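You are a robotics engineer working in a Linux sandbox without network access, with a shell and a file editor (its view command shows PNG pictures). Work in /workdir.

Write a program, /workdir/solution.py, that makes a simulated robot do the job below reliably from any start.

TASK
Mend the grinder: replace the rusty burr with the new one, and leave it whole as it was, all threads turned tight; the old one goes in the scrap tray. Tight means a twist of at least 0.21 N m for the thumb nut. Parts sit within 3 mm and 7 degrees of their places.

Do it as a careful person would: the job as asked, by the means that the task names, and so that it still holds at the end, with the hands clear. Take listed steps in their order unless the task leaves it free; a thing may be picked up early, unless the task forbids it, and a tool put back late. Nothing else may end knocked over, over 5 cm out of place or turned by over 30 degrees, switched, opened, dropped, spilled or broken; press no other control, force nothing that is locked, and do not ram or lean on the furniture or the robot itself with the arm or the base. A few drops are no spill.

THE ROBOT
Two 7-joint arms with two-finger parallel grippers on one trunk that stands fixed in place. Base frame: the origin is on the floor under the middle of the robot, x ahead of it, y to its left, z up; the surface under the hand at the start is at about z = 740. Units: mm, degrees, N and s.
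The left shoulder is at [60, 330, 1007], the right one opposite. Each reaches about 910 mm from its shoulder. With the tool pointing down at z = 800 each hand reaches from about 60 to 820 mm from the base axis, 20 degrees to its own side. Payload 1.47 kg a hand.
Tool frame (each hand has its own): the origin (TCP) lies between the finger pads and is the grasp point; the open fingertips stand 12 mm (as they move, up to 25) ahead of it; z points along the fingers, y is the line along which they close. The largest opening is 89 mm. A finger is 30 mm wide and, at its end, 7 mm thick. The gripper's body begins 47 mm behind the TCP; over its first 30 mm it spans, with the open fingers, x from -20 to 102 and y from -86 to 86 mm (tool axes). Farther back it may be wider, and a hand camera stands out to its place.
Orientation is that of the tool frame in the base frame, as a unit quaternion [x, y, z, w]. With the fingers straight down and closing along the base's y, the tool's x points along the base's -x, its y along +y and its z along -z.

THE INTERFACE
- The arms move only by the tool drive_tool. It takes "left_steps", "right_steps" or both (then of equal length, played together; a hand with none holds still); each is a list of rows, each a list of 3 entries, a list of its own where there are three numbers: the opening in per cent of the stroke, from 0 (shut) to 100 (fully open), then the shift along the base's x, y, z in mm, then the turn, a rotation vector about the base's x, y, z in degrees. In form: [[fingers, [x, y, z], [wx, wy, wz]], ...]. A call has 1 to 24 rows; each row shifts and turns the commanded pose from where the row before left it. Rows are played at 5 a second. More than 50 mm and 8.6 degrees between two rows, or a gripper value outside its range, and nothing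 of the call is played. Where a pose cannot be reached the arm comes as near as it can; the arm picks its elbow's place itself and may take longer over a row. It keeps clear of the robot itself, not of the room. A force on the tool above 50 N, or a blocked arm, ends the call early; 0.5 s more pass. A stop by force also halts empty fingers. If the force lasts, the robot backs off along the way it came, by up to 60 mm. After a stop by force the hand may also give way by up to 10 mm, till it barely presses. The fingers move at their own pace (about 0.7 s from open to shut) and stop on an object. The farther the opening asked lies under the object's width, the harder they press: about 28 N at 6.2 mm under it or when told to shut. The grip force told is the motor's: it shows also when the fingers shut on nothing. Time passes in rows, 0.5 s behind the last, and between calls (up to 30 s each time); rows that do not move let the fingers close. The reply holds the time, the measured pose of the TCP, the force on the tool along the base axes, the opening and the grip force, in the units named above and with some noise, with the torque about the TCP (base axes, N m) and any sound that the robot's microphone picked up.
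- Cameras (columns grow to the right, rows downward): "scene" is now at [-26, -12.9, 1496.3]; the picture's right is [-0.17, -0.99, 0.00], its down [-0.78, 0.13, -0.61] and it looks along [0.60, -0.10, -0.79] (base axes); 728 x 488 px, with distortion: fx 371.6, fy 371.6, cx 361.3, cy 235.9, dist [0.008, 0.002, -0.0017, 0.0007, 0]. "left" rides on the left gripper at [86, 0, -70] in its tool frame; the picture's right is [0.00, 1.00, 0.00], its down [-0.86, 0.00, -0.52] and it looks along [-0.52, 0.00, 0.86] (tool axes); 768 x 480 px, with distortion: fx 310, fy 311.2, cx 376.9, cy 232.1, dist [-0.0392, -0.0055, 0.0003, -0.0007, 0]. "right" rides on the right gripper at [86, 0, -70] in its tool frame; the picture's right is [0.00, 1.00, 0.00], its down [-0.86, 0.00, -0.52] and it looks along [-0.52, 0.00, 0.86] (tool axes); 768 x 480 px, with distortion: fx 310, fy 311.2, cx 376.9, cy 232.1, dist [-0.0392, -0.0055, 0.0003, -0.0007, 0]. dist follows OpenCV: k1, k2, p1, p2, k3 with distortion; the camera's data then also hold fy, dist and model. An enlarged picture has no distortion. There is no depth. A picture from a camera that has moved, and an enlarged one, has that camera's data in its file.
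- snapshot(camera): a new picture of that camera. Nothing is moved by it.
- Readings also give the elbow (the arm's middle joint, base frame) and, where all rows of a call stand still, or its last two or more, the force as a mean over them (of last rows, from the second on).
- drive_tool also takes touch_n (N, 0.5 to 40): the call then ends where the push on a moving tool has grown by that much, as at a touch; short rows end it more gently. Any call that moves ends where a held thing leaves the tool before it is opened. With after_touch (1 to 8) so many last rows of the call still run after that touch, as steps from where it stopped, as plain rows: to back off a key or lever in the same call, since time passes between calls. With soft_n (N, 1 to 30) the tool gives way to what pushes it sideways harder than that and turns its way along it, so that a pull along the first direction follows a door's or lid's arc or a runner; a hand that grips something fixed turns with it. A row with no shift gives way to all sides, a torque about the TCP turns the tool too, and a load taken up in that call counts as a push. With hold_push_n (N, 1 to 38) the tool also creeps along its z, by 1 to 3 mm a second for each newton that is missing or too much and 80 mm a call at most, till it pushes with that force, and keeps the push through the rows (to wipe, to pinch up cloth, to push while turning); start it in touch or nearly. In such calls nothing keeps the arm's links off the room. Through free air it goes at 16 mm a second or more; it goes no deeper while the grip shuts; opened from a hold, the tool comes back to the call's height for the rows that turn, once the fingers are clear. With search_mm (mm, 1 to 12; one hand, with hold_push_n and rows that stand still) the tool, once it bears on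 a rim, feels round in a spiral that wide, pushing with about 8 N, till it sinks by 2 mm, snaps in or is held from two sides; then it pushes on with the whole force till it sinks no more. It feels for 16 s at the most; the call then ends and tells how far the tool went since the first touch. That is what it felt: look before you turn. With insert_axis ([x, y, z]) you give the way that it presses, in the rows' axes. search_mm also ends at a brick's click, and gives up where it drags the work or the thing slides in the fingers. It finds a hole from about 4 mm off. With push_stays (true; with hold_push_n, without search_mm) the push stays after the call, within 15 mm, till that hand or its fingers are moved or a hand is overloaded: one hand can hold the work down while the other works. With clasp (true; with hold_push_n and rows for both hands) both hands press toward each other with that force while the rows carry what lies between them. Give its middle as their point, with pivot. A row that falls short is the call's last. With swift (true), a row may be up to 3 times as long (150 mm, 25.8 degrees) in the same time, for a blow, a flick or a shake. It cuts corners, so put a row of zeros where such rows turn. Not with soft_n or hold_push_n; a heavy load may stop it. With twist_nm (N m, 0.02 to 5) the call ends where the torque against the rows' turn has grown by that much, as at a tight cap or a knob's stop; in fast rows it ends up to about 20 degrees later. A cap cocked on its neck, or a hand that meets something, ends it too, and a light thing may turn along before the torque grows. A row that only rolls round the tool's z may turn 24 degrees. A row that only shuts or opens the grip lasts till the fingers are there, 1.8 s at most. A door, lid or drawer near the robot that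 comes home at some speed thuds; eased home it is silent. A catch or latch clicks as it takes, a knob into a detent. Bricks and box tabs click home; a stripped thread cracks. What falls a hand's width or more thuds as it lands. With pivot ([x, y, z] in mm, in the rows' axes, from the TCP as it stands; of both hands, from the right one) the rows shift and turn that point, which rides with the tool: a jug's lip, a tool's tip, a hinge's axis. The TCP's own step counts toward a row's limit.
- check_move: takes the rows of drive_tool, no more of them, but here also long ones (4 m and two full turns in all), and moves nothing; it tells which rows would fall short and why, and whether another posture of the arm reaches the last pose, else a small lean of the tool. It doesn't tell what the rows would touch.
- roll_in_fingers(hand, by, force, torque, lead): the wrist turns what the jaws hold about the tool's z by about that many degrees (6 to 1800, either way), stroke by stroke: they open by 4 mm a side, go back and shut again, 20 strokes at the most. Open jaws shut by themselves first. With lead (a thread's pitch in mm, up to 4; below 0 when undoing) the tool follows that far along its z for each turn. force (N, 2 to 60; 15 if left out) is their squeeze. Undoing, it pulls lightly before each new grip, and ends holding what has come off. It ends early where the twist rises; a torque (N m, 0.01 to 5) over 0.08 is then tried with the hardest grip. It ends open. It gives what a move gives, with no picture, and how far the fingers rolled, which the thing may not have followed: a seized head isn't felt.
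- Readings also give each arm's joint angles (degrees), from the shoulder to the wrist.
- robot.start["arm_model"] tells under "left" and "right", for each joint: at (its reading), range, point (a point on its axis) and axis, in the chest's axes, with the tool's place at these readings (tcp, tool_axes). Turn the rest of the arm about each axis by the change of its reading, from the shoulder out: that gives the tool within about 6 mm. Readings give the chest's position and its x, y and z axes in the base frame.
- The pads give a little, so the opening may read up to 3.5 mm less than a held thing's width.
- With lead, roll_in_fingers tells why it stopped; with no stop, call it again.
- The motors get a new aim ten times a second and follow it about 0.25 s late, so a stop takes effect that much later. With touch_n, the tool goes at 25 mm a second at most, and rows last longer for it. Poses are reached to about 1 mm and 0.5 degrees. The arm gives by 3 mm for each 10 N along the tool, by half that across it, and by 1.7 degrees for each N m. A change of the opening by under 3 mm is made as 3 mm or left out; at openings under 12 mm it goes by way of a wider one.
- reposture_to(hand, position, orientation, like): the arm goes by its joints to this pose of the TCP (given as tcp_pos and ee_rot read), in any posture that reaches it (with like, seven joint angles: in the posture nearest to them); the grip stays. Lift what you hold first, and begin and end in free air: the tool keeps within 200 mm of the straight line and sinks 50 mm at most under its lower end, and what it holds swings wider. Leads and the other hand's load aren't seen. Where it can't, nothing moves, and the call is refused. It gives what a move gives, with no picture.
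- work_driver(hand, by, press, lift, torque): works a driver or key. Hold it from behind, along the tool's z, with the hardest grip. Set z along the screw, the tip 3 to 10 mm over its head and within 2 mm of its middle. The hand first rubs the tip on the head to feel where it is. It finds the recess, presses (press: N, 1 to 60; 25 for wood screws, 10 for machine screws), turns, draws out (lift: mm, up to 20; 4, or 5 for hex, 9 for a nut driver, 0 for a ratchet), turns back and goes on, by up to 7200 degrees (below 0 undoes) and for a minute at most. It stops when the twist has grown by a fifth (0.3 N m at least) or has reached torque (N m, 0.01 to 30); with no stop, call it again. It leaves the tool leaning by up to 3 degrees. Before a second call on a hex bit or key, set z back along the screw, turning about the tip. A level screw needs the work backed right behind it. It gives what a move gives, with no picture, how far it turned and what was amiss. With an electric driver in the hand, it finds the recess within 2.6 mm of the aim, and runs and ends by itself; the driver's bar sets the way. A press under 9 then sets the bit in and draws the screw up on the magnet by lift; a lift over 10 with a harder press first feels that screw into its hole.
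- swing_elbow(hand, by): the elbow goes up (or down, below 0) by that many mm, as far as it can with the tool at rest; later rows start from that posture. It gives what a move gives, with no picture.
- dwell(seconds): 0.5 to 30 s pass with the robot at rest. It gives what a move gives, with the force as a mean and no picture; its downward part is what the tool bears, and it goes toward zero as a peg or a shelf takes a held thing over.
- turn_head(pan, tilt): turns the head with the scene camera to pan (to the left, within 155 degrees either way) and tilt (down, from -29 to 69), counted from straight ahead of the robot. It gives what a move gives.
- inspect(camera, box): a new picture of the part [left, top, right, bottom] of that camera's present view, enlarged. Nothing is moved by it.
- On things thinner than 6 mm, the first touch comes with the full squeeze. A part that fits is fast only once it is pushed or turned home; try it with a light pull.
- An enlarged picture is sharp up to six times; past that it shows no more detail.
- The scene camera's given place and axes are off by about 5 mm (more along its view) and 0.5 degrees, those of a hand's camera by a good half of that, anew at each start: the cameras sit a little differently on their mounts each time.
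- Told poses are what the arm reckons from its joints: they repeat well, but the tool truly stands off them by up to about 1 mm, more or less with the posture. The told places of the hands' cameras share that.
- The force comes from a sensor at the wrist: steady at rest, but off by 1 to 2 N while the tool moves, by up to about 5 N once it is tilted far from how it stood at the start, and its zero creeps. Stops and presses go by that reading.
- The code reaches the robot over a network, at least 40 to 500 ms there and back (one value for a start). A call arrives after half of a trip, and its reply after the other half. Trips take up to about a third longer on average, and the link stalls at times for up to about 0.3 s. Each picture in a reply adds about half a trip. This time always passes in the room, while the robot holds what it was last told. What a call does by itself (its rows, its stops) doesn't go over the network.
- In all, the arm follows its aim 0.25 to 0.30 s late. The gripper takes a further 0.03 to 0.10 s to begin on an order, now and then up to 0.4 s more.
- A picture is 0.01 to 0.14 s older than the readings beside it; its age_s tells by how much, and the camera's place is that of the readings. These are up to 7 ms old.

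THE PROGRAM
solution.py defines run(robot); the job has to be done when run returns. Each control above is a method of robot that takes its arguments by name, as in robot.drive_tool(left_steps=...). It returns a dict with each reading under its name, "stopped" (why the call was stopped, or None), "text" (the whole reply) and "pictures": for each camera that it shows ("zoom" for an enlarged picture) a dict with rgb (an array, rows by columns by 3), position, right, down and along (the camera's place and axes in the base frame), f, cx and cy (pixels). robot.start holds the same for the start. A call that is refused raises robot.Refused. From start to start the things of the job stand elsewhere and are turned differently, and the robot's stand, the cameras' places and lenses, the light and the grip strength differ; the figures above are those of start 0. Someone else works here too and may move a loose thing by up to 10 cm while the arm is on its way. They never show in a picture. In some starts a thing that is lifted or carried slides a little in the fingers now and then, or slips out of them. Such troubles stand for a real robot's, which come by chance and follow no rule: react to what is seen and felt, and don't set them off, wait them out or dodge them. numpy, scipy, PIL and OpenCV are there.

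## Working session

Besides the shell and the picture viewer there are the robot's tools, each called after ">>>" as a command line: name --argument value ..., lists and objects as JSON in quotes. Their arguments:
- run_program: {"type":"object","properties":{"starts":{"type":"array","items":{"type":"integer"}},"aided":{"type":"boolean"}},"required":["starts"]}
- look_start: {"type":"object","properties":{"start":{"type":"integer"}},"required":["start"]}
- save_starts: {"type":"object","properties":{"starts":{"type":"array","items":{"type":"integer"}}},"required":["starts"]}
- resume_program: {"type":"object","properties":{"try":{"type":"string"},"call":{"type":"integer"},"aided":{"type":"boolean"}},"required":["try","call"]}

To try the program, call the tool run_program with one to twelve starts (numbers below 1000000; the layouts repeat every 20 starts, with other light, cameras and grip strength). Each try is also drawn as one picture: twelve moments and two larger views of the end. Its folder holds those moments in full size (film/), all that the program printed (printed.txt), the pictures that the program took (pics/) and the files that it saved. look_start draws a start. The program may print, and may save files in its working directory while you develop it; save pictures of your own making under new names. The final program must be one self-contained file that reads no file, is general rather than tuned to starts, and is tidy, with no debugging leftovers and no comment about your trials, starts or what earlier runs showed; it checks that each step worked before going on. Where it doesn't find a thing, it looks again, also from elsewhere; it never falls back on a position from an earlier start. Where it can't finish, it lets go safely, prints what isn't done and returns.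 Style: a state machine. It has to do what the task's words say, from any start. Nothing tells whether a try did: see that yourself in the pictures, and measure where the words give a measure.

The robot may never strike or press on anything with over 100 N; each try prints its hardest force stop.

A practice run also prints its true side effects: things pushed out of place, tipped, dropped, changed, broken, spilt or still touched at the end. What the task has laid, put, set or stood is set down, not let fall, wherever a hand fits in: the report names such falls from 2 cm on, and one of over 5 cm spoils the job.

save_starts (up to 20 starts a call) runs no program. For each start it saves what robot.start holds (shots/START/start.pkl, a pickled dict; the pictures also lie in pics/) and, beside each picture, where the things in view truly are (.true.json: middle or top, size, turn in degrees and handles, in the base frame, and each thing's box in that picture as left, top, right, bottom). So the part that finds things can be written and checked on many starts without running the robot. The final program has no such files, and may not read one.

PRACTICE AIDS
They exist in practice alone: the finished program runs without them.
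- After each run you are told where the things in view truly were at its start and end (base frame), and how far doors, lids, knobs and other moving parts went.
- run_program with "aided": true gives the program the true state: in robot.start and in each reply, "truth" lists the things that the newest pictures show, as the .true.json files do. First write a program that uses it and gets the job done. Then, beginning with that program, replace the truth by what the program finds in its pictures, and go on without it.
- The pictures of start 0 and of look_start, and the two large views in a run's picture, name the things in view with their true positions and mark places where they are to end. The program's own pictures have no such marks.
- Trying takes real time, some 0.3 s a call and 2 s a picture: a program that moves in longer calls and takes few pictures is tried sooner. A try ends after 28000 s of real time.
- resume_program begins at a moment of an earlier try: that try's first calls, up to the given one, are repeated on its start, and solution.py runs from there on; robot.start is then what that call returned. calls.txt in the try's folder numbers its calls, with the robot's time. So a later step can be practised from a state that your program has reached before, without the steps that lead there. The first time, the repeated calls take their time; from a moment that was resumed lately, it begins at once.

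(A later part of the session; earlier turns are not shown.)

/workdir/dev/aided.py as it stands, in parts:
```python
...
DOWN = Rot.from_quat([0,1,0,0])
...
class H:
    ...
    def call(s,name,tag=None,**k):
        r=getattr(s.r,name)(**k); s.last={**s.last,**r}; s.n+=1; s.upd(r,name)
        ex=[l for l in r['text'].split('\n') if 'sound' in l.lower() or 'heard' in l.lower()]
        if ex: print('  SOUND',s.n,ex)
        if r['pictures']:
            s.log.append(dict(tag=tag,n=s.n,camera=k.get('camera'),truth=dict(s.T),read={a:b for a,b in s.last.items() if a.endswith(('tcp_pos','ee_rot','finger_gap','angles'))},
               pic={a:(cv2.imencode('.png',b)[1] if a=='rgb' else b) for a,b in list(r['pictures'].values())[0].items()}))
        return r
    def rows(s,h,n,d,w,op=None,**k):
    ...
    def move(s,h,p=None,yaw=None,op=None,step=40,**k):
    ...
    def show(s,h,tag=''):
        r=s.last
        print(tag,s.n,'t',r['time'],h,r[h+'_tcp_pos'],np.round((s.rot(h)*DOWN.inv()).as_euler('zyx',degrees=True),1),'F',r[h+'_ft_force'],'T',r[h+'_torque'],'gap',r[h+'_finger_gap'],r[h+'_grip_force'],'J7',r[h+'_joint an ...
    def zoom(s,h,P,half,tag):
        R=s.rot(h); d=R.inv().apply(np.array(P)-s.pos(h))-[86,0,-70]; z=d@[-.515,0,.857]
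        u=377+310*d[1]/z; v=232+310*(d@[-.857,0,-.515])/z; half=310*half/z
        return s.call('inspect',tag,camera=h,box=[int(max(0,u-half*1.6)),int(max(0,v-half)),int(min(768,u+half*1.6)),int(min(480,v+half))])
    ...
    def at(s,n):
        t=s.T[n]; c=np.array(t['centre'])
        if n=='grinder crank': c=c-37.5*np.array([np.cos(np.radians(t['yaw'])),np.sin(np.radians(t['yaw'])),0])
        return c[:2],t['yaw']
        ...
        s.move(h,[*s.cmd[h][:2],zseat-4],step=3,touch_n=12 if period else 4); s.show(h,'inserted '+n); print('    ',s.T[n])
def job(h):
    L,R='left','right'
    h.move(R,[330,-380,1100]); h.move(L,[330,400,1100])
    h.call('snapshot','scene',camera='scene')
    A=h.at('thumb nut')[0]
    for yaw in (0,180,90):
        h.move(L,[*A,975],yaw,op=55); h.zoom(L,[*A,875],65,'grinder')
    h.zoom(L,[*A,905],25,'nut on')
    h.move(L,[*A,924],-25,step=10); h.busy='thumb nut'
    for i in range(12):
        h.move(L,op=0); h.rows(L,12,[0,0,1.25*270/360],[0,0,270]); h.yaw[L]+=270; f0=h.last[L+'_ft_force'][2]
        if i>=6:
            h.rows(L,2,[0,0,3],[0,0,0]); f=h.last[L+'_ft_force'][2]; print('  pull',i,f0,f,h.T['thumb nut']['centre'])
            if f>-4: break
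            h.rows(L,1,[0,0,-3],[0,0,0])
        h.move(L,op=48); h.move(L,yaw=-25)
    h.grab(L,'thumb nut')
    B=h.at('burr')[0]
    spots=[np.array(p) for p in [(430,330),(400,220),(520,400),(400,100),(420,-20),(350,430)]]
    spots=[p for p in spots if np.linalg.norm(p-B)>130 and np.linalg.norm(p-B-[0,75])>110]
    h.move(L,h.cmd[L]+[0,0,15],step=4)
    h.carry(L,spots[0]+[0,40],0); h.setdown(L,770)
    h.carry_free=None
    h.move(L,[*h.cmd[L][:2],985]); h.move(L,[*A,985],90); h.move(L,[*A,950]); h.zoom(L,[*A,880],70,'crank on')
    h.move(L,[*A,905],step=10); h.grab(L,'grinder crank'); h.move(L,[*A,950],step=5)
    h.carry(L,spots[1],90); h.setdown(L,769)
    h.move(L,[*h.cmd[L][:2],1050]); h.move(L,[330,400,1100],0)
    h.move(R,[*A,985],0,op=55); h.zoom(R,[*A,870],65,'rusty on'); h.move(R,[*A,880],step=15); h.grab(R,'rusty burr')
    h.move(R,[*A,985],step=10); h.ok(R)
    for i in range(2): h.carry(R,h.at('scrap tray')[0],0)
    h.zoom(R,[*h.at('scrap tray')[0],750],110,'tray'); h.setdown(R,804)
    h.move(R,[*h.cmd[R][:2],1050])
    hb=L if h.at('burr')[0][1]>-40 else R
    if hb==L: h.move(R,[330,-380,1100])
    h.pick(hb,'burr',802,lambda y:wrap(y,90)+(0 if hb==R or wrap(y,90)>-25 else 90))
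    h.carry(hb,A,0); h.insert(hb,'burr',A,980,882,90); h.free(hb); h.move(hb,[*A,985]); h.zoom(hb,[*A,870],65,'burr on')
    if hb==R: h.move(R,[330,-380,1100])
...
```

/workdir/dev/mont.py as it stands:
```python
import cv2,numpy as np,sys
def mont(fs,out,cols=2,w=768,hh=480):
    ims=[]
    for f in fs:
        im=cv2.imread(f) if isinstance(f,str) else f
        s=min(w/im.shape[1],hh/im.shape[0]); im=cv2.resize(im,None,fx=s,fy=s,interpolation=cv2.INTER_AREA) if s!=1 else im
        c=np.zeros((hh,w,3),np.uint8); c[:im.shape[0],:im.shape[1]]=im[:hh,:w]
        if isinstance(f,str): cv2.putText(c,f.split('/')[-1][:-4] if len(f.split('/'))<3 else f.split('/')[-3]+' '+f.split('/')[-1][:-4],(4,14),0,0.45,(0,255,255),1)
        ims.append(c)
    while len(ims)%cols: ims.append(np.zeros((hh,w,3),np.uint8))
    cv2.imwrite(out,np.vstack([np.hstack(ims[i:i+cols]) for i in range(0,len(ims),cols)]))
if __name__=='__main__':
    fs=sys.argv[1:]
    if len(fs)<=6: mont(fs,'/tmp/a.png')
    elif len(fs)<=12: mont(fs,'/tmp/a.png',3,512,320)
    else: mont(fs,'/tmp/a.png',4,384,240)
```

>>> run_program --starts '[0,1,2,3,4,5,6,7,8,9,10,11]' --aided true

```text
start 0: the program ran to its end; ended at 90 s after 53 calls; force stops 0; side effects: none; picture: runs/012_start0/film.png
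truly, at the start (base frame, mm): burr middle [603.0, 192.0, 768.0], turned -52.0 degrees; grinder crank middle [570.0, 2.0, 897.0], turned -90.0 degrees; thumb nut middle [570.0, 40.0, 903.0], turned -90.0 degrees; rusty burr middle [570.0, 40.0, 848.0], turned -90.0 degrees; scrap top [465.0, -223.0, 744.0], turned -60.0 degrees; scrap tray middle [465.0, -223.0, 751.0], turned -60.0 degrees
truly, at the end (base frame, mm): burr middle [682.0, 125.0, 768.0], turned -90.0 degrees; grinder crank middle [570.0, 2.0, 897.0], turned -90.0 degrees; thumb nut middle [570.0, 40.0, 903.0], turned -90.0 degrees; rusty burr middle [570.0, 40.0, 848.0], turned -90.0 degrees; scrap top [465.0, -223.0, 744.0], turned -60.0 degrees; leaflet middle [808.0, -21.0, 873.0], turned -92.0 degrees; scrap tray middle [465.0, -223.0, 751.0], turned -60.0 degrees
leaflet {'name': 'leaflet', 'centre': [808.0, -21.0, 873.0], 'size': [420.0, 193.0, 265.0], 'yaw': -92.0, 'tilt': 0, 'foot_top_z': [740.0, 1005.0]}
grab burr 9 14.3 23.9
grab burr 23 35.5 23.9
  SLIDE burr call 25 t 38.9 [-223.2 -116.8  181.6   -3.1   10. ] tcp [465.2 235.5 984.5] gap 0.0 22.7 [690.0, 120.0, 770.0] 10
  SOUND 25 ['heard: thud']
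  STOP 25 stopped in row 4 (left hand): the held thing left the tool; the commanded pose is now the measured one [465.2 235.5 984.5]
  SLIDE burr call 26 t 42.8 [  7.6   4.3   1.3   1.  -10. ] tcp [465.3 235.8 984.5] gap 0.0 23.1 [682.0, 125.0, 768.0] 0
LOST burr {'name': 'burr', 'centre': [682.0, 125.0, 768.0], 'size': [51.0, 51.0, 56.0], 'yaw': -92.0, 'tilt': 0, 'foot_top_z': [740.0, 796.0]}
grab burr 33 53.2 23.9
grab burr 45 74.1 23.9

start 1: the program ran to its end; ended at 40 s after 26 calls; force stops 0; side effects: none; picture: runs/012_start1/film.png
truly, at the start (base frame, mm): burr middle [671.0, -85.0, 768.0], turned 172.0 degrees; grinder crank middle [570.0, 2.0, 897.0], turned -90.0 degrees; thumb nut middle [570.0, 40.0, 903.0], turned -90.0 degrees; rusty burr middle [570.0, 40.0, 848.0], turned -90.0 degrees; scrap top [543.0, -192.0, 744.0], turned -61.0 degrees; scrap tray middle [543.0, -192.0, 751.0], turned -61.0 degrees
truly, at the end (base frame, mm): burr middle [803.0, -96.0, 765.0], turned -173.0 degrees; grinder crank middle [570.0, 2.0, 897.0], turned -90.0 degrees; thumb nut middle [570.0, 40.0, 903.0], turned -90.0 degrees; rusty burr middle [570.0, 40.0, 848.0], turned -90.0 degrees; scrap top [543.0, -192.0, 744.0], turned -61.0 degrees; scrap tray middle [543.0, -192.0, 751.0], turned -61.0 degrees; leaflet middle [840.0, 172.0, 873.0], turned -93.0 degrees
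leaflet {'name': 'leaflet', 'centre': [840.0, 172.0, 873.0], 'size': [420.0, 193.0, 265.0], 'yaw': -93.0, 'tilt': 0, 'foot_top_z': [740.0, 1005.0]}
grab burr 8 13.7 24.0
grab burr 21 32.6 24.0
  SLIDE burr call 22 t 34.5 [-132.3  -10.5  186.     7.    62. ] tcp [670.5 -85.6 985.2] gap 0.0 21.4 [803.0, -96.0, 765.0] 62
  SOUND 22 ['heard: thud']
  STOP 22 stopped in row 5 (right hand): the held thing left the tool; the commanded pose is now the measured one [670.5 -85.6 985.2]
LOST burr {'name': 'burr', 'centre': [803.0, -96.0, 765.0], 'size': [51.0, 51.0, 56.0], 'yaw': -173.0, 'tilt': 62, 'foot_top_z': [727.0, 803.0]}

start 2: the program ran to its end; ended at 102 s after 53 calls; force stops 0; side effects: none; picture: runs/012_start2/film.png
truly, at the start (base frame, mm): burr middle [429.0, -16.0, 768.0], turned -110.0 degrees; grinder crank middle [570.0, 2.0, 897.0], turned -90.0 degrees; thumb nut middle [570.0, 40.0, 903.0], turned -90.0 degrees; rusty burr middle [570.0, 40.0, 848.0], turned -90.0 degrees; scrap top [621.0, -228.0, 744.0], turned -90.0 degrees
truly, at the end (base frame, mm): burr middle [429.0, -16.0, 768.0], turned -90.0 degrees; grinder crank middle [570.0, 2.0, 897.0], turned -90.0 degrees; thumb nut middle [570.0, 40.0, 903.0], turned -90.0 degrees; rusty burr middle [570.0, 40.0, 848.0], turned -90.0 degrees; scrap top [621.0, -228.0, 744.0], turned -90.0 degrees; scrap tray middle [621.0, -228.0, 751.0], turned -90.0 degrees; leaflet middle [814.0, 217.0, 873.0], turned -101.0 degrees
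leaflet {'name': 'leaflet', 'centre': [814.0, 217.0, 873.0], 'size': [420.0, 193.0, 265.0], 'yaw': -101.0, 'tilt': 0, 'foot_top_z': [740.0, 1005.0]}
grab burr 8 14.5 24.0
  SLIDE burr call 9 t 16.7 [0.7 0.  1.5 4.1 0. ] tcp [427.9 -15.4 984.5] gap 24.0 27.9 [428.0, -15.0, 949.0] 0
grab burr 21 40.5 24.0
grab burr 33 62.3 24.0
  SLIDE burr call 35 t 66.7 [0.2 0.2 2.3 5.1 0. ] tcp [419.5 249.9 984.1] gap 24.0 27.9 [419.0, 250.0, 948.0] 0
grab burr 45 85.4 24.0

start 3: the program ran to its end; ended at 30 s after 16 calls; force stops 0; side effects: none; picture: runs/012_start3/film.png
truly, at the start (base frame, mm): burr middle [380.0, 56.0, 768.0], turned 151.0 degrees; grinder crank middle [570.0, 2.0, 897.0], turned -90.0 degrees; thumb nut middle [570.0, 40.0, 903.0], turned -90.0 degrees; rusty burr middle [570.0, 40.0, 848.0], turned -90.0 degrees; scrap top [633.0, -221.0, 744.0], turned -57.0 degrees
truly, at the end (base frame, mm): burr middle [407.0, 260.0, 762.0], turned -79.0 degrees; grinder crank middle [570.0, 2.0, 897.0], turned -90.0 degrees; thumb nut middle [570.0, 40.0, 903.0], turned -90.0 degrees; rusty burr middle [570.0, 40.0, 848.0], turned -90.0 degrees; scrap top [633.0, -221.0, 744.0], turned -57.0 degrees; leaflet middle [809.0, 189.0, 873.0], turned -71.0 degrees
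leaflet {'name': 'leaflet', 'centre': [809.0, 189.0, 873.0], 'size': [420.0, 193.0, 265.0], 'yaw': -71.0, 'tilt': 0, 'foot_top_z': [740.0, 1005.0]}
grab burr 9 15.3 24.0
  SLIDE burr call 12 t 21.8 [  12.4   13.1  188.2 -169.2  112. ] tcp [419.4 247.3 984.7] gap 0.0 22.6 [407.0, 260.0, 762.0] 112
  SOUND 12 ['heard: thud']
  STOP 12 stopped in row 5 (left hand): the held thing left the tool; the commanded pose is now the measured one [419.4 247.3 984.7]
LOST burr {'name': 'burr', 'centre': [407.0, 260.0, 762.0], 'size': [51.0, 51.0, 56.0], 'yaw': -79.0, 'tilt': 112, 'foot_top_z': [726.0, 797.0]}

start 4: the program ran to its end; ended at 56 s after 40 calls; force stops 0; side effects: none; picture: runs/012_start4/film.png
truly, at the start (base frame, mm): burr middle [520.0, 227.0, 768.0], turned 56.0 degrees; grinder crank middle [570.0, 2.0, 897.0], turned -90.0 degrees; thumb nut middle [570.0, 40.0, 903.0], turned -90.0 degrees; rusty burr middle [570.0, 40.0, 848.0], turned -90.0 degrees; scrap top [489.0, -161.0, 744.0], turned -80.0 degrees; scrap tray middle [489.0, -161.0, 751.0], turned -80.0 degrees
truly, at the end (base frame, mm): burr middle [527.0, 155.0, 762.0], turned 7.0 degrees; grinder crank middle [570.0, 2.0, 897.0], turned -90.0 degrees; thumb nut middle [570.0, 40.0, 903.0], turned -90.0 degrees; rusty burr middle [570.0, 40.0, 848.0], turned -90.0 degrees; scrap top [489.0, -161.0, 744.0], turned -80.0 degrees; leaflet middle [834.0, 168.0, 873.0], turned -105.0 degrees; scrap tray middle [489.0, -161.0, 751.0], turned -80.0 degrees
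leaflet {'name': 'leaflet', 'centre': [834.0, 168.0, 873.0], 'size': [420.0, 193.0, 265.0], 'yaw': -105.0, 'tilt': 0, 'foot_top_z': [740.0, 1005.0]}
grab burr 9 12.6 24.0
grab burr 23 32.2 24.0
grab burr 35 48.4 24.0
  SLIDE burr call 36 t 50.1 [ -7.3 -70.7 187.    7.1 112. ] tcp [519.5 226.7 982.8] gap 0.0 21.0 [527.0, 155.0, 762.0] 112
  STOP 36 stopped in row 5 (left hand): the held thing left the tool; the commanded pose is now the measured one [519.5 226.7 982.8]
LOST burr {'name': 'burr', 'centre': [527.0, 155.0, 762.0], 'size': [51.0, 51.0, 56.0], 'yaw': 7.0, 'tilt': 112, 'foot_top_z': [726.0, 797.0]}

start 5: the program ran to its end; ended at 80 s after 50 calls; force stops 0; side effects: none; picture: runs/012_start5/film.png
truly, at the start (base frame, mm): burr middle [622.0, 189.0, 768.0], turned -166.0 degrees; grinder crank middle [570.0, 2.0, 897.0], turned -90.0 degrees; thumb nut middle [570.0, 40.0, 903.0], turned -90.0 degrees; rusty burr middle [570.0, 40.0, 848.0], turned -90.0 degrees; scrap top [499.0, -178.0, 744.0], turned -81.0 degrees; scrap tray middle [499.0, -178.0, 751.0], turned -81.0 degrees
truly, at the end (base frame, mm): burr middle [619.0, 190.0, 768.0], turned 179.0 degrees; grinder crank middle [570.0, 2.0, 897.0], turned -90.0 degrees; thumb nut middle [570.0, 40.0, 903.0], turned -90.0 degrees; rusty burr middle [570.0, 40.0, 848.0], turned -90.0 degrees; scrap top [499.0, -178.0, 744.0], turned -81.0 degrees; leaflet middle [825.0, 61.0, 873.0], turned -81.0 degrees; scrap tray middle [499.0, -178.0, 751.0], turned -81.0 degrees
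leaflet {'name': 'leaflet', 'centre': [825.0, 61.0, 873.0], 'size': [420.0, 193.0, 265.0], 'yaw': -81.0, 'tilt': 0, 'foot_top_z': [740.0, 1005.0]}
grab burr 8 12.8 24.0
grab burr 21 31.3 24.0
grab burr 33 52.8 24.0
grab burr 45 72.5 24.0
  SLIDE burr call 46 t 74.3 [ 4.200e+00  1.000e-01  1.569e+02 -9.000e-01 -1.000e+00] tcp [623.4 188.9 959. ] gap 0.0 23.0 [619.0, 190.0, 768.0] 0
  STOP 46 stopped in row 5 (left hand): the held thing left the tool; the commanded pose is now the measured one [623.4 188.9 959. ]
LOST burr {'name': 'burr', 'centre': [619.0, 190.0, 768.0], 'size': [51.0, 51.0, 56.0], 'yaw': 179.0, 'tilt': 0, 'foot_top_z': [740.0, 796.0]}

start 6: the program ran to its end; ended at 42 s after 29 calls; force stops 0; side effects: none; picture: runs/012_start6/film.png
truly, at the start (base frame, mm): burr middle [645.0, 174.0, 768.0], turned -82.0 degrees; grinder crank middle [570.0, 2.0, 897.0], turned -90.0 degrees; thumb nut middle [570.0, 40.0, 903.0], turned -90.0 degrees; rusty burr middle [570.0, 40.0, 848.0], turned -90.0 degrees; scrap top [475.0, -134.0, 744.0], turned -85.0 degrees; scrap tray middle [475.0, -134.0, 751.0], turned -85.0 degrees
truly, at the end (base frame, mm): burr middle [481.0, 63.0, 765.0], turned -110.0 degrees; grinder crank middle [570.0, 2.0, 897.0], turned -90.0 degrees; thumb nut middle [570.0, 40.0, 903.0], turned -90.0 degrees; rusty burr middle [570.0, 40.0, 848.0], turned -90.0 degrees; scrap top [475.0, -134.0, 744.0], turned -85.0 degrees; leaflet middle [855.0, 202.0, 873.0], turned -87.0 degrees; scrap tray middle [475.0, -134.0, 751.0], turned -85.0 degrees
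leaflet {'name': 'leaflet', 'centre': [855.0, 202.0, 873.0], 'size': [420.0, 193.0, 265.0], 'yaw': -87.0, 'tilt': 0, 'foot_top_z': [740.0, 1005.0]}
grab burr 8 11.9 23.9
grab burr 21 30.1 23.9
  SLIDE burr call 25 t 36.9 [ 110.2  -38.2  185.  -140.    60. ] tcp [644.  175.5 985.1] gap 0.0 22.4 [534.0, 139.0, 766.0] 60
  SOUND 25 ['heard: thud']
  STOP 25 stopped in row 6 (left hand): the held thing left the tool; the commanded pose is now the measured one [644.  175.5 985.1]
  SLIDE burr call 26 t 40.5 [ 53.  -75.7   0.6 120.    2. ] tcp [643.8 175.3 984.7] gap 0.0 22.5 [481.0, 63.0, 765.0] 62
LOST burr {'name': 'burr', 'centre': [481.0, 63.0, 765.0], 'size': [51.0, 51.0, 56.0], 'yaw': -110.0, 'tilt': 62, 'foot_top_z': [727.0, 804.0]}

start 7: the program ran to its end; ended at 27 s after 18 calls; force stops 0; side effects: none; picture: runs/012_start7/film.png
truly, at the start (base frame, mm): burr middle [535.0, 191.0, 768.0], turned -89.0 degrees; grinder crank middle [570.0, 2.0, 897.0], turned -90.0 degrees; thumb nut middle [570.0, 40.0, 903.0], turned -90.0 degrees; rusty burr middle [570.0, 40.0, 848.0], turned -90.0 degrees; scrap top [619.0, -183.0, 744.0], turned -97.0 degrees
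truly, at the end (base frame, mm): burr middle [598.0, 307.0, 762.0], turned 92.0 degrees; grinder crank middle [570.0, 2.0, 897.0], turned -90.0 degrees; thumb nut middle [570.0, 40.0, 903.0], turned -90.0 degrees; rusty burr middle [570.0, 40.0, 848.0], turned -90.0 degrees; scrap top [619.0, -183.0, 744.0], turned -97.0 degrees; leaflet middle [811.0, -21.0, 873.0], turned -96.0 degrees
leaflet {'name': 'leaflet', 'centre': [811.0, -21.0, 873.0], 'size': [420.0, 193.0, 265.0], 'yaw': -96.0, 'tilt': 0, 'foot_top_z': [740.0, 1005.0]}
  MOVED burr call 7 t 11.9 [535.0, 191.0, 768.0] -89.0 -> [603.0, 243.0, 768.0] -86.0 0 hands [535.  191.5 802.1] [ 329.8 -380.1 1099.9]
grab burr 13 19.2 24.0
  SLIDE burr call 14 t 21.0 [  0.9  64.8 188.8 178.  111. ] tcp [602.7 243.4 984.3] gap 0.0 21.4 [598.0, 307.0, 762.0] 112
  SOUND 14 ['heard: thud']
  STOP 14 stopped in row 5 (left hand): the held thing left the tool; the commanded pose is now the measured one [602.7 243.4 984.3]
LOST burr {'name': 'burr', 'centre': [598.0, 307.0, 762.0], 'size': [51.0, 51.0, 56.0], 'yaw': 92.0, 'tilt': 112, 'foot_top_z': [727.0, 796.0]}

start 8: the program ran to its end; ended at 84 s after 55 calls; force stops 0; side effects: none; picture: runs/012_start8/film.png
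truly, at the start (base frame, mm): burr middle [613.0, 146.0, 768.0], turned 47.0 degrees; grinder crank middle [570.0, -48.0, 897.0], turned -90.0 degrees; thumb nut middle [570.0, -10.0, 903.0], turned -90.0 degrees; rusty burr middle [570.0, -10.0, 848.0], turned -90.0 degrees; scrap top [481.0, -190.0, 744.0], turned -103.0 degrees; scrap tray middle [481.0, -190.0, 751.0], turned -103.0 degrees
truly, at the end (base frame, mm): burr middle [613.0, 147.0, 768.0], turned 0.0 degrees; grinder crank middle [570.0, -48.0, 897.0], turned -90.0 degrees; thumb nut middle [570.0, -10.0, 903.0], turned -90.0 degrees; rusty burr middle [570.0, -10.0, 848.0], turned -90.0 degrees; scrap top [481.0, -190.0, 744.0], turned -103.0 degrees; leaflet middle [812.0, 57.0, 873.0], turned -101.0 degrees; scrap tray middle [481.0, -190.0, 751.0], turned -103.0 degrees
leaflet {'name': 'leaflet', 'centre': [812.0, 57.0, 873.0], 'size': [420.0, 193.0, 265.0], 'yaw': -101.0, 'tilt': 0, 'foot_top_z': [740.0, 1005.0]}
grab burr 9 14.3 24.0
grab burr 23 35.0 24.0
grab burr 35 53.9 24.0
grab burr 47 71.4 24.0

start 9: the program ran to its end; ended at 89 s after 55 calls; force stops 1, the hardest at 50 N; side effects: none; picture: runs/012_start9/film.png
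truly, at the start (base frame, mm): burr middle [521.0, 151.0, 768.0], turned -123.0 degrees; grinder crank middle [570.0, -98.0, 897.0], turned -90.0 degrees; thumb nut middle [570.0, -60.0, 903.0], turned -90.0 degrees; rusty burr middle [570.0, -60.0, 848.0], turned -90.0 degrees; scrap top [558.0, -234.0, 744.0], turned -72.0 degrees
truly, at the end (base frame, mm): burr middle [521.0, 153.0, 768.0], turned -180.0 degrees; grinder crank middle [570.0, -98.0, 897.0], turned -90.0 degrees; thumb nut middle [570.0, -60.0, 903.0], turned -90.0 degrees; rusty burr middle [570.0, -60.0, 848.0], turned -90.0 degrees; scrap top [558.0, -234.0, 744.0], turned -72.0 degrees; leaflet middle [830.0, -111.0, 873.0], turned -84.0 degrees; scrap tray middle [558.0, -234.0, 751.0], turned -72.0 degrees
leaflet {'name': 'leaflet', 'centre': [830.0, -111.0, 873.0], 'size': [420.0, 193.0, 265.0], 'yaw': -84.0, 'tilt': 0, 'foot_top_z': [740.0, 1005.0]}
grab burr 9 14.3 23.9
  SLIDE burr call 16 t 24.1 [ 4.2  3.3 18.8  1.   0. ] tcp [523.6 151.5 820.7] gap 25.5 0.1 [519.0, 155.0, 768.0] 0
  STOP 16 stopped in row 5 (left hand): the force on the tool passed its limit at 50 N (the readings are from after the stop); the commanded pose is now the measured one [523.6 151.5 820.7]
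grab burr 23 33.3 23.9
grab burr 35 54.6 23.9
grab burr 47 74.7 23.9

start 10: the program ran to its end; ended at 95 s after 58 calls; force stops 0; side effects: none; picture: runs/012_start10/film.png
truly, at the start (base frame, mm): burr middle [594.0, 90.0, 768.0], turned -133.0 degrees; grinder crank middle [570.0, -98.0, 897.0], turned -90.0 degrees; thumb nut middle [570.0, -60.0, 903.0], turned -90.0 degrees; rusty burr middle [570.0, -60.0, 848.0], turned -90.0 degrees; scrap top [498.0, -318.0, 744.0], turned -103.0 degrees
truly, at the end (base frame, mm): burr middle [658.0, 165.0, 768.0], turned 180.0 degrees; grinder crank middle [570.0, -98.0, 897.0], turned -90.0 degrees; thumb nut middle [570.0, -60.0, 903.0], turned -90.0 degrees; rusty burr middle [570.0, -60.0, 848.0], turned -90.0 degrees; scrap top [498.0, -318.0, 744.0], turned -103.0 degrees; leaflet middle [756.0, -132.0, 873.0], turned -91.0 degrees; scrap tray middle [498.0, -318.0, 751.0], turned -103.0 degrees
leaflet {'name': 'leaflet', 'centre': [756.0, -132.0, 873.0], 'size': [420.0, 193.0, 265.0], 'yaw': -91.0, 'tilt': 0, 'foot_top_z': [740.0, 1005.0]}
  MOVED burr call 6 t 12.6 [594.0, 90.0, 768.0] -133.0 -> [658.0, 166.0, 768.0] -134.0 0 hands [594.3  89.8 856.8] [ 330.1 -380.  1100.6]
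grab burr 12 19.6 24.0
grab burr 26 41.7 24.0
grab burr 38 61.7 24.0
grab burr 50 80.6 24.0

start 11: the program ran to its end; ended at 93 s after 55 calls; force stops 0; side effects: none; picture: runs/012_start11/film.png
truly, at the start (base frame, mm): burr middle [528.0, 78.0, 768.0], turned -138.0 degrees; grinder crank middle [570.0, -98.0, 897.0], turned -90.0 degrees; thumb nut middle [570.0, -60.0, 903.0], turned -90.0 degrees; rusty burr middle [570.0, -60.0, 848.0], turned -90.0 degrees; scrap top [568.0, -288.0, 744.0], turned -106.0 degrees; scrap tray middle [568.0, -288.0, 751.0], turned -106.0 degrees
truly, at the end (base frame, mm): burr middle [529.0, 78.0, 768.0], turned 180.0 degrees; grinder crank middle [570.0, -98.0, 897.0], turned -90.0 degrees; thumb nut middle [570.0, -60.0, 903.0], turned -90.0 degrees; rusty burr middle [570.0, -60.0, 848.0], turned -90.0 degrees; scrap top [568.0, -288.0, 744.0], turned -106.0 degrees; leaflet middle [829.0, -46.0, 873.0], turned -107.0 degrees; scrap tray middle [568.0, -288.0, 751.0], turned -106.0 degrees
leaflet {'name': 'leaflet', 'centre': [829.0, -46.0, 873.0], 'size': [420.0, 193.0, 265.0], 'yaw': -107.0, 'tilt': 0, 'foot_top_z': [740.0, 1005.0]}
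grab burr 9 15.8 24.0
grab burr 23 38.1 24.0
grab burr 35 58.1 24.0
grab burr 47 79.0 24.0
```

```bash
cd /workdir; python3 - <<'EOF'
s=open('dev/aided.py').read()
i=s.index('def job(h):')
base=s[:i]+'''
def side(yaw,pitch): return Rot.from_euler('z',yaw,degrees=True)*Rot.from_euler('y',pitch,degrees=True)*DOWN
def goto(h,hand,p,R,step=40):
    d=np.array(p,float)-h.cmd[hand]; w=(R*h.cmdR[hand].inv()).as_rotvec(degrees=True)
    n=int(max(1,np.ceil(np.linalg.norm(d)/step),np.ceil(np.linalg.norm(w)/8)))
    return h.rows(hand,n,d,w)
def camat(P,dist,R):
    return np.array(P)-R.apply(np.array([86,0,-70])+dist*np.array([-.515,0,.857]))
def run(robot):
    h=H(robot)
    try: job(h)
    except Lost as e: print('LOST',e)
    finally: pickle.dump(h.log,open('log.pkl','wb'))
'''
open('dev/base.py','w').write(base)
open('solution.py','w').write(base+'''
def job(h):
    L,R='left','right'
    h.move(R,[330,-380,1100]); h.move(L,[330,400,1100])
    h.call('snapshot','scene',camera='scene')
    B=[*h.at('burr')[0],768]; A=[*h.at('thumb nut')[0],850]
    # burr from the side
    for pitch in (0,-25,-45):
        Q=side(0,pitch); p=camat(B,190,Q); p[2]=max(p[2],830)
        goto(h,L,p,Q); h.zoom(L,B,40,'burr side')
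    goto(h,L,[420,250,1000],DOWN)
    for pitch,d,z in ((-55,300,850),(-30,300,830),(10,300,830)):
        Q=side(0,pitch); goto(h,L,camat([A[0],A[1],z],d,Q),Q); h.zoom(L,[A[0],A[1],z],110,'grinder side'); h.show(L)
    goto(h,L,[420,300,1000],DOWN); h.move(L,yaw=-40)
    Q=side(-60,-40); goto(h,L,camat([A[0],A[1],830],300,Q),Q); h.zoom(L,[A[0],A[1],830],110,'grinder side'); h.show(L)
    h.call('snapshot','leaf',camera=L)
    goto(h,L,[450,300,1000],DOWN); h.yaw[L]=0
    # gripper
    h.move(R,[480,-150,1000],0,op=34); h.move(L,[330,330,1100])
    for yaw,op in ((0,34),(0,62),(-90,34)):
        h.move(R,yaw=yaw,op=op)
        h.call('inspect','gripper',camera='scene',box=[300,0,600,220])
    h.move(R,[480,-100,950],-90,op=34)
    Q=side(-60,-59); goto(h,L,camat([480,-100,1010],400,Q),Q); h.show(L)
    h.zoom(L,[480,-100,1010],130,'gripper')
    h.move(R,yaw=-60); h.zoom(L,[480,-100,1010],130,'gripper')
    h.move(R,op=62); h.zoom(L,[480,-100,1010],130,'gripper')
    h.move(R,yaw=-150); h.zoom(L,[480,-100,1050],220,'gripper')
''')
EOF
```

```text
(no output)
```

>>> run_program --starts '[16]' --aided true

```text
start 16: the program ran to its end; ended at 50 s after 42 calls; force stops 0; side effects: none; picture: runs/013_start16/film.png
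truly, at the start (base frame, mm): burr middle [540.0, 262.0, 768.0], turned 22.0 degrees; grinder crank middle [570.0, 2.0, 897.0], turned -90.0 degrees; thumb nut middle [570.0, 40.0, 903.0], turned -90.0 degrees; rusty burr middle [570.0, 40.0, 848.0], turned -90.0 degrees; scrap top [610.0, -158.0, 744.0], turned -53.0 degrees; scrap tray middle [610.0, -158.0, 751.0], turned -53.0 degrees
truly, at the end (base frame, mm): burr middle [540.0, 262.0, 768.0], turned 22.0 degrees; grinder crank middle [570.0, 2.0, 897.0], turned -90.0 degrees; thumb nut middle [570.0, 40.0, 903.0], turned -90.0 degrees; rusty burr middle [570.0, 40.0, 848.0], turned -90.0 degrees; scrap top [610.0, -158.0, 744.0], turned -53.0 degrees; scrap tray middle [610.0, -158.0, 751.0], turned -53.0 degrees; leaflet middle [819.0, 70.0, 873.0], turned -91.0 degrees
leaflet {'name': 'leaflet', 'centre': [819.0, 70.0, 873.0], 'size': [420.0, 193.0, 265.0], 'yaw': -91.0, 'tilt': 0, 'foot_top_z': [740.0, 1005.0]}
 12 t 16.1 left [378.0, 40.1, 901.7] [ -0.2 -54.9  -0.4] F [0.1, 0.0, 0.1] T [-0.06, -0.01, -0.02] gap 88.7 0.0 J7 -49.1 
 14 t 17.8 left [417.0, 40.4, 957.3] [  0.3 -29.9   0.2] F [0.0, -0.2, 0.2] T [-0.02, 0.0, 0.0] gap 88.7 0.1 J7 -105.0 
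 16 t 20.0 left [534.9, 38.9, 1026.8] [-0.2 10.  -0.2] F [0.5, 0.0, 0.2] T [-0.01, 0.07, 0.01] gap 88.7 0.1 J7 -156.8 
  SHORT 20 [-10.8  16.9  11. ] [472.8 206.5 940.3] [103.9, -115.6, -64.2, 142.7, -88.5, 92.0, -175.2]
 21 t 27.1 left [472.8, 206.5, 940.3] [-60.7 -16.9 -29.5] F [0.3, -0.5, 0.1] T [0.03, 0.02, -0.03] gap 88.7 0.1 J7 -175.2 
  SHORT 23 [-10.3  16.2  11.6] [ 439.7  316.2 1011.6] [106.2, -73.4, -58.7, 116.4, -54.9, 113.3, -122.8]
  SHORT 25 [-10.2  16.9  11.6] [ 319.8  346.9 1111.6] [94.6, -72.3, -37.7, 118.1, -37.7, 125.6, -118.5]
  SHORT 34 [-10.   17.   10.8] [ 322.2  173.  1058.4] [85.9, -115.5, -46.2, 165.4, -64.5, 73.6, -165.6]
 34 t 44.2 left [322.2, 173.0, 1058.4] [-67.6 -24.4 -48.3] F [0.2, -0.1, -0.2] T [-0.06, -0.05, -0.05] gap 88.7 0.0 J7 -165.6
```

```bash
cd /workdir; ls runs/013_start16/pics/*.png | tr '\n' ' '; python3 dev/mont.py $(ls runs/013_start16/pics/*zoom.png | sed -n '2,7p'); cp /tmp/a.png /tmp/b.png; python3 dev/mont.py $(ls runs/013_start16/pics/*_left.png | tail -1) $(ls runs/013_start16/pics/*zoom.png | sed -n '9p;11,14p')
```

```text
runs/013_start16/pics/000_left.png runs/013_start16/pics/000_right.png runs/013_start16/pics/000_scene.png runs/013_start16/pics/003_scene.png runs/013_start16/pics/005_zoom.png runs/013_start16/pics/007_zoom.png runs/013_start16/pics/010_zoom.png runs/013_start16/pics/013_zoom.png runs/013_start16/pics/016_zoom.png runs/013_start16/pics/018_zoom.png runs/013_start16/pics/024_zoom.png runs/013_start16/pics/025_left.png runs/013_start16/pics/032_zoom.png runs/013_start16/pics/034_zoom.png runs/013_start16/pics/037_zoom.png runs/013_start16/pics/041_zoom.png runs/013_start16/pics/043_zoom.png runs/013_start16/pics/046_zoom.png runs/013_start16/pics/049_zoom.png 
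```

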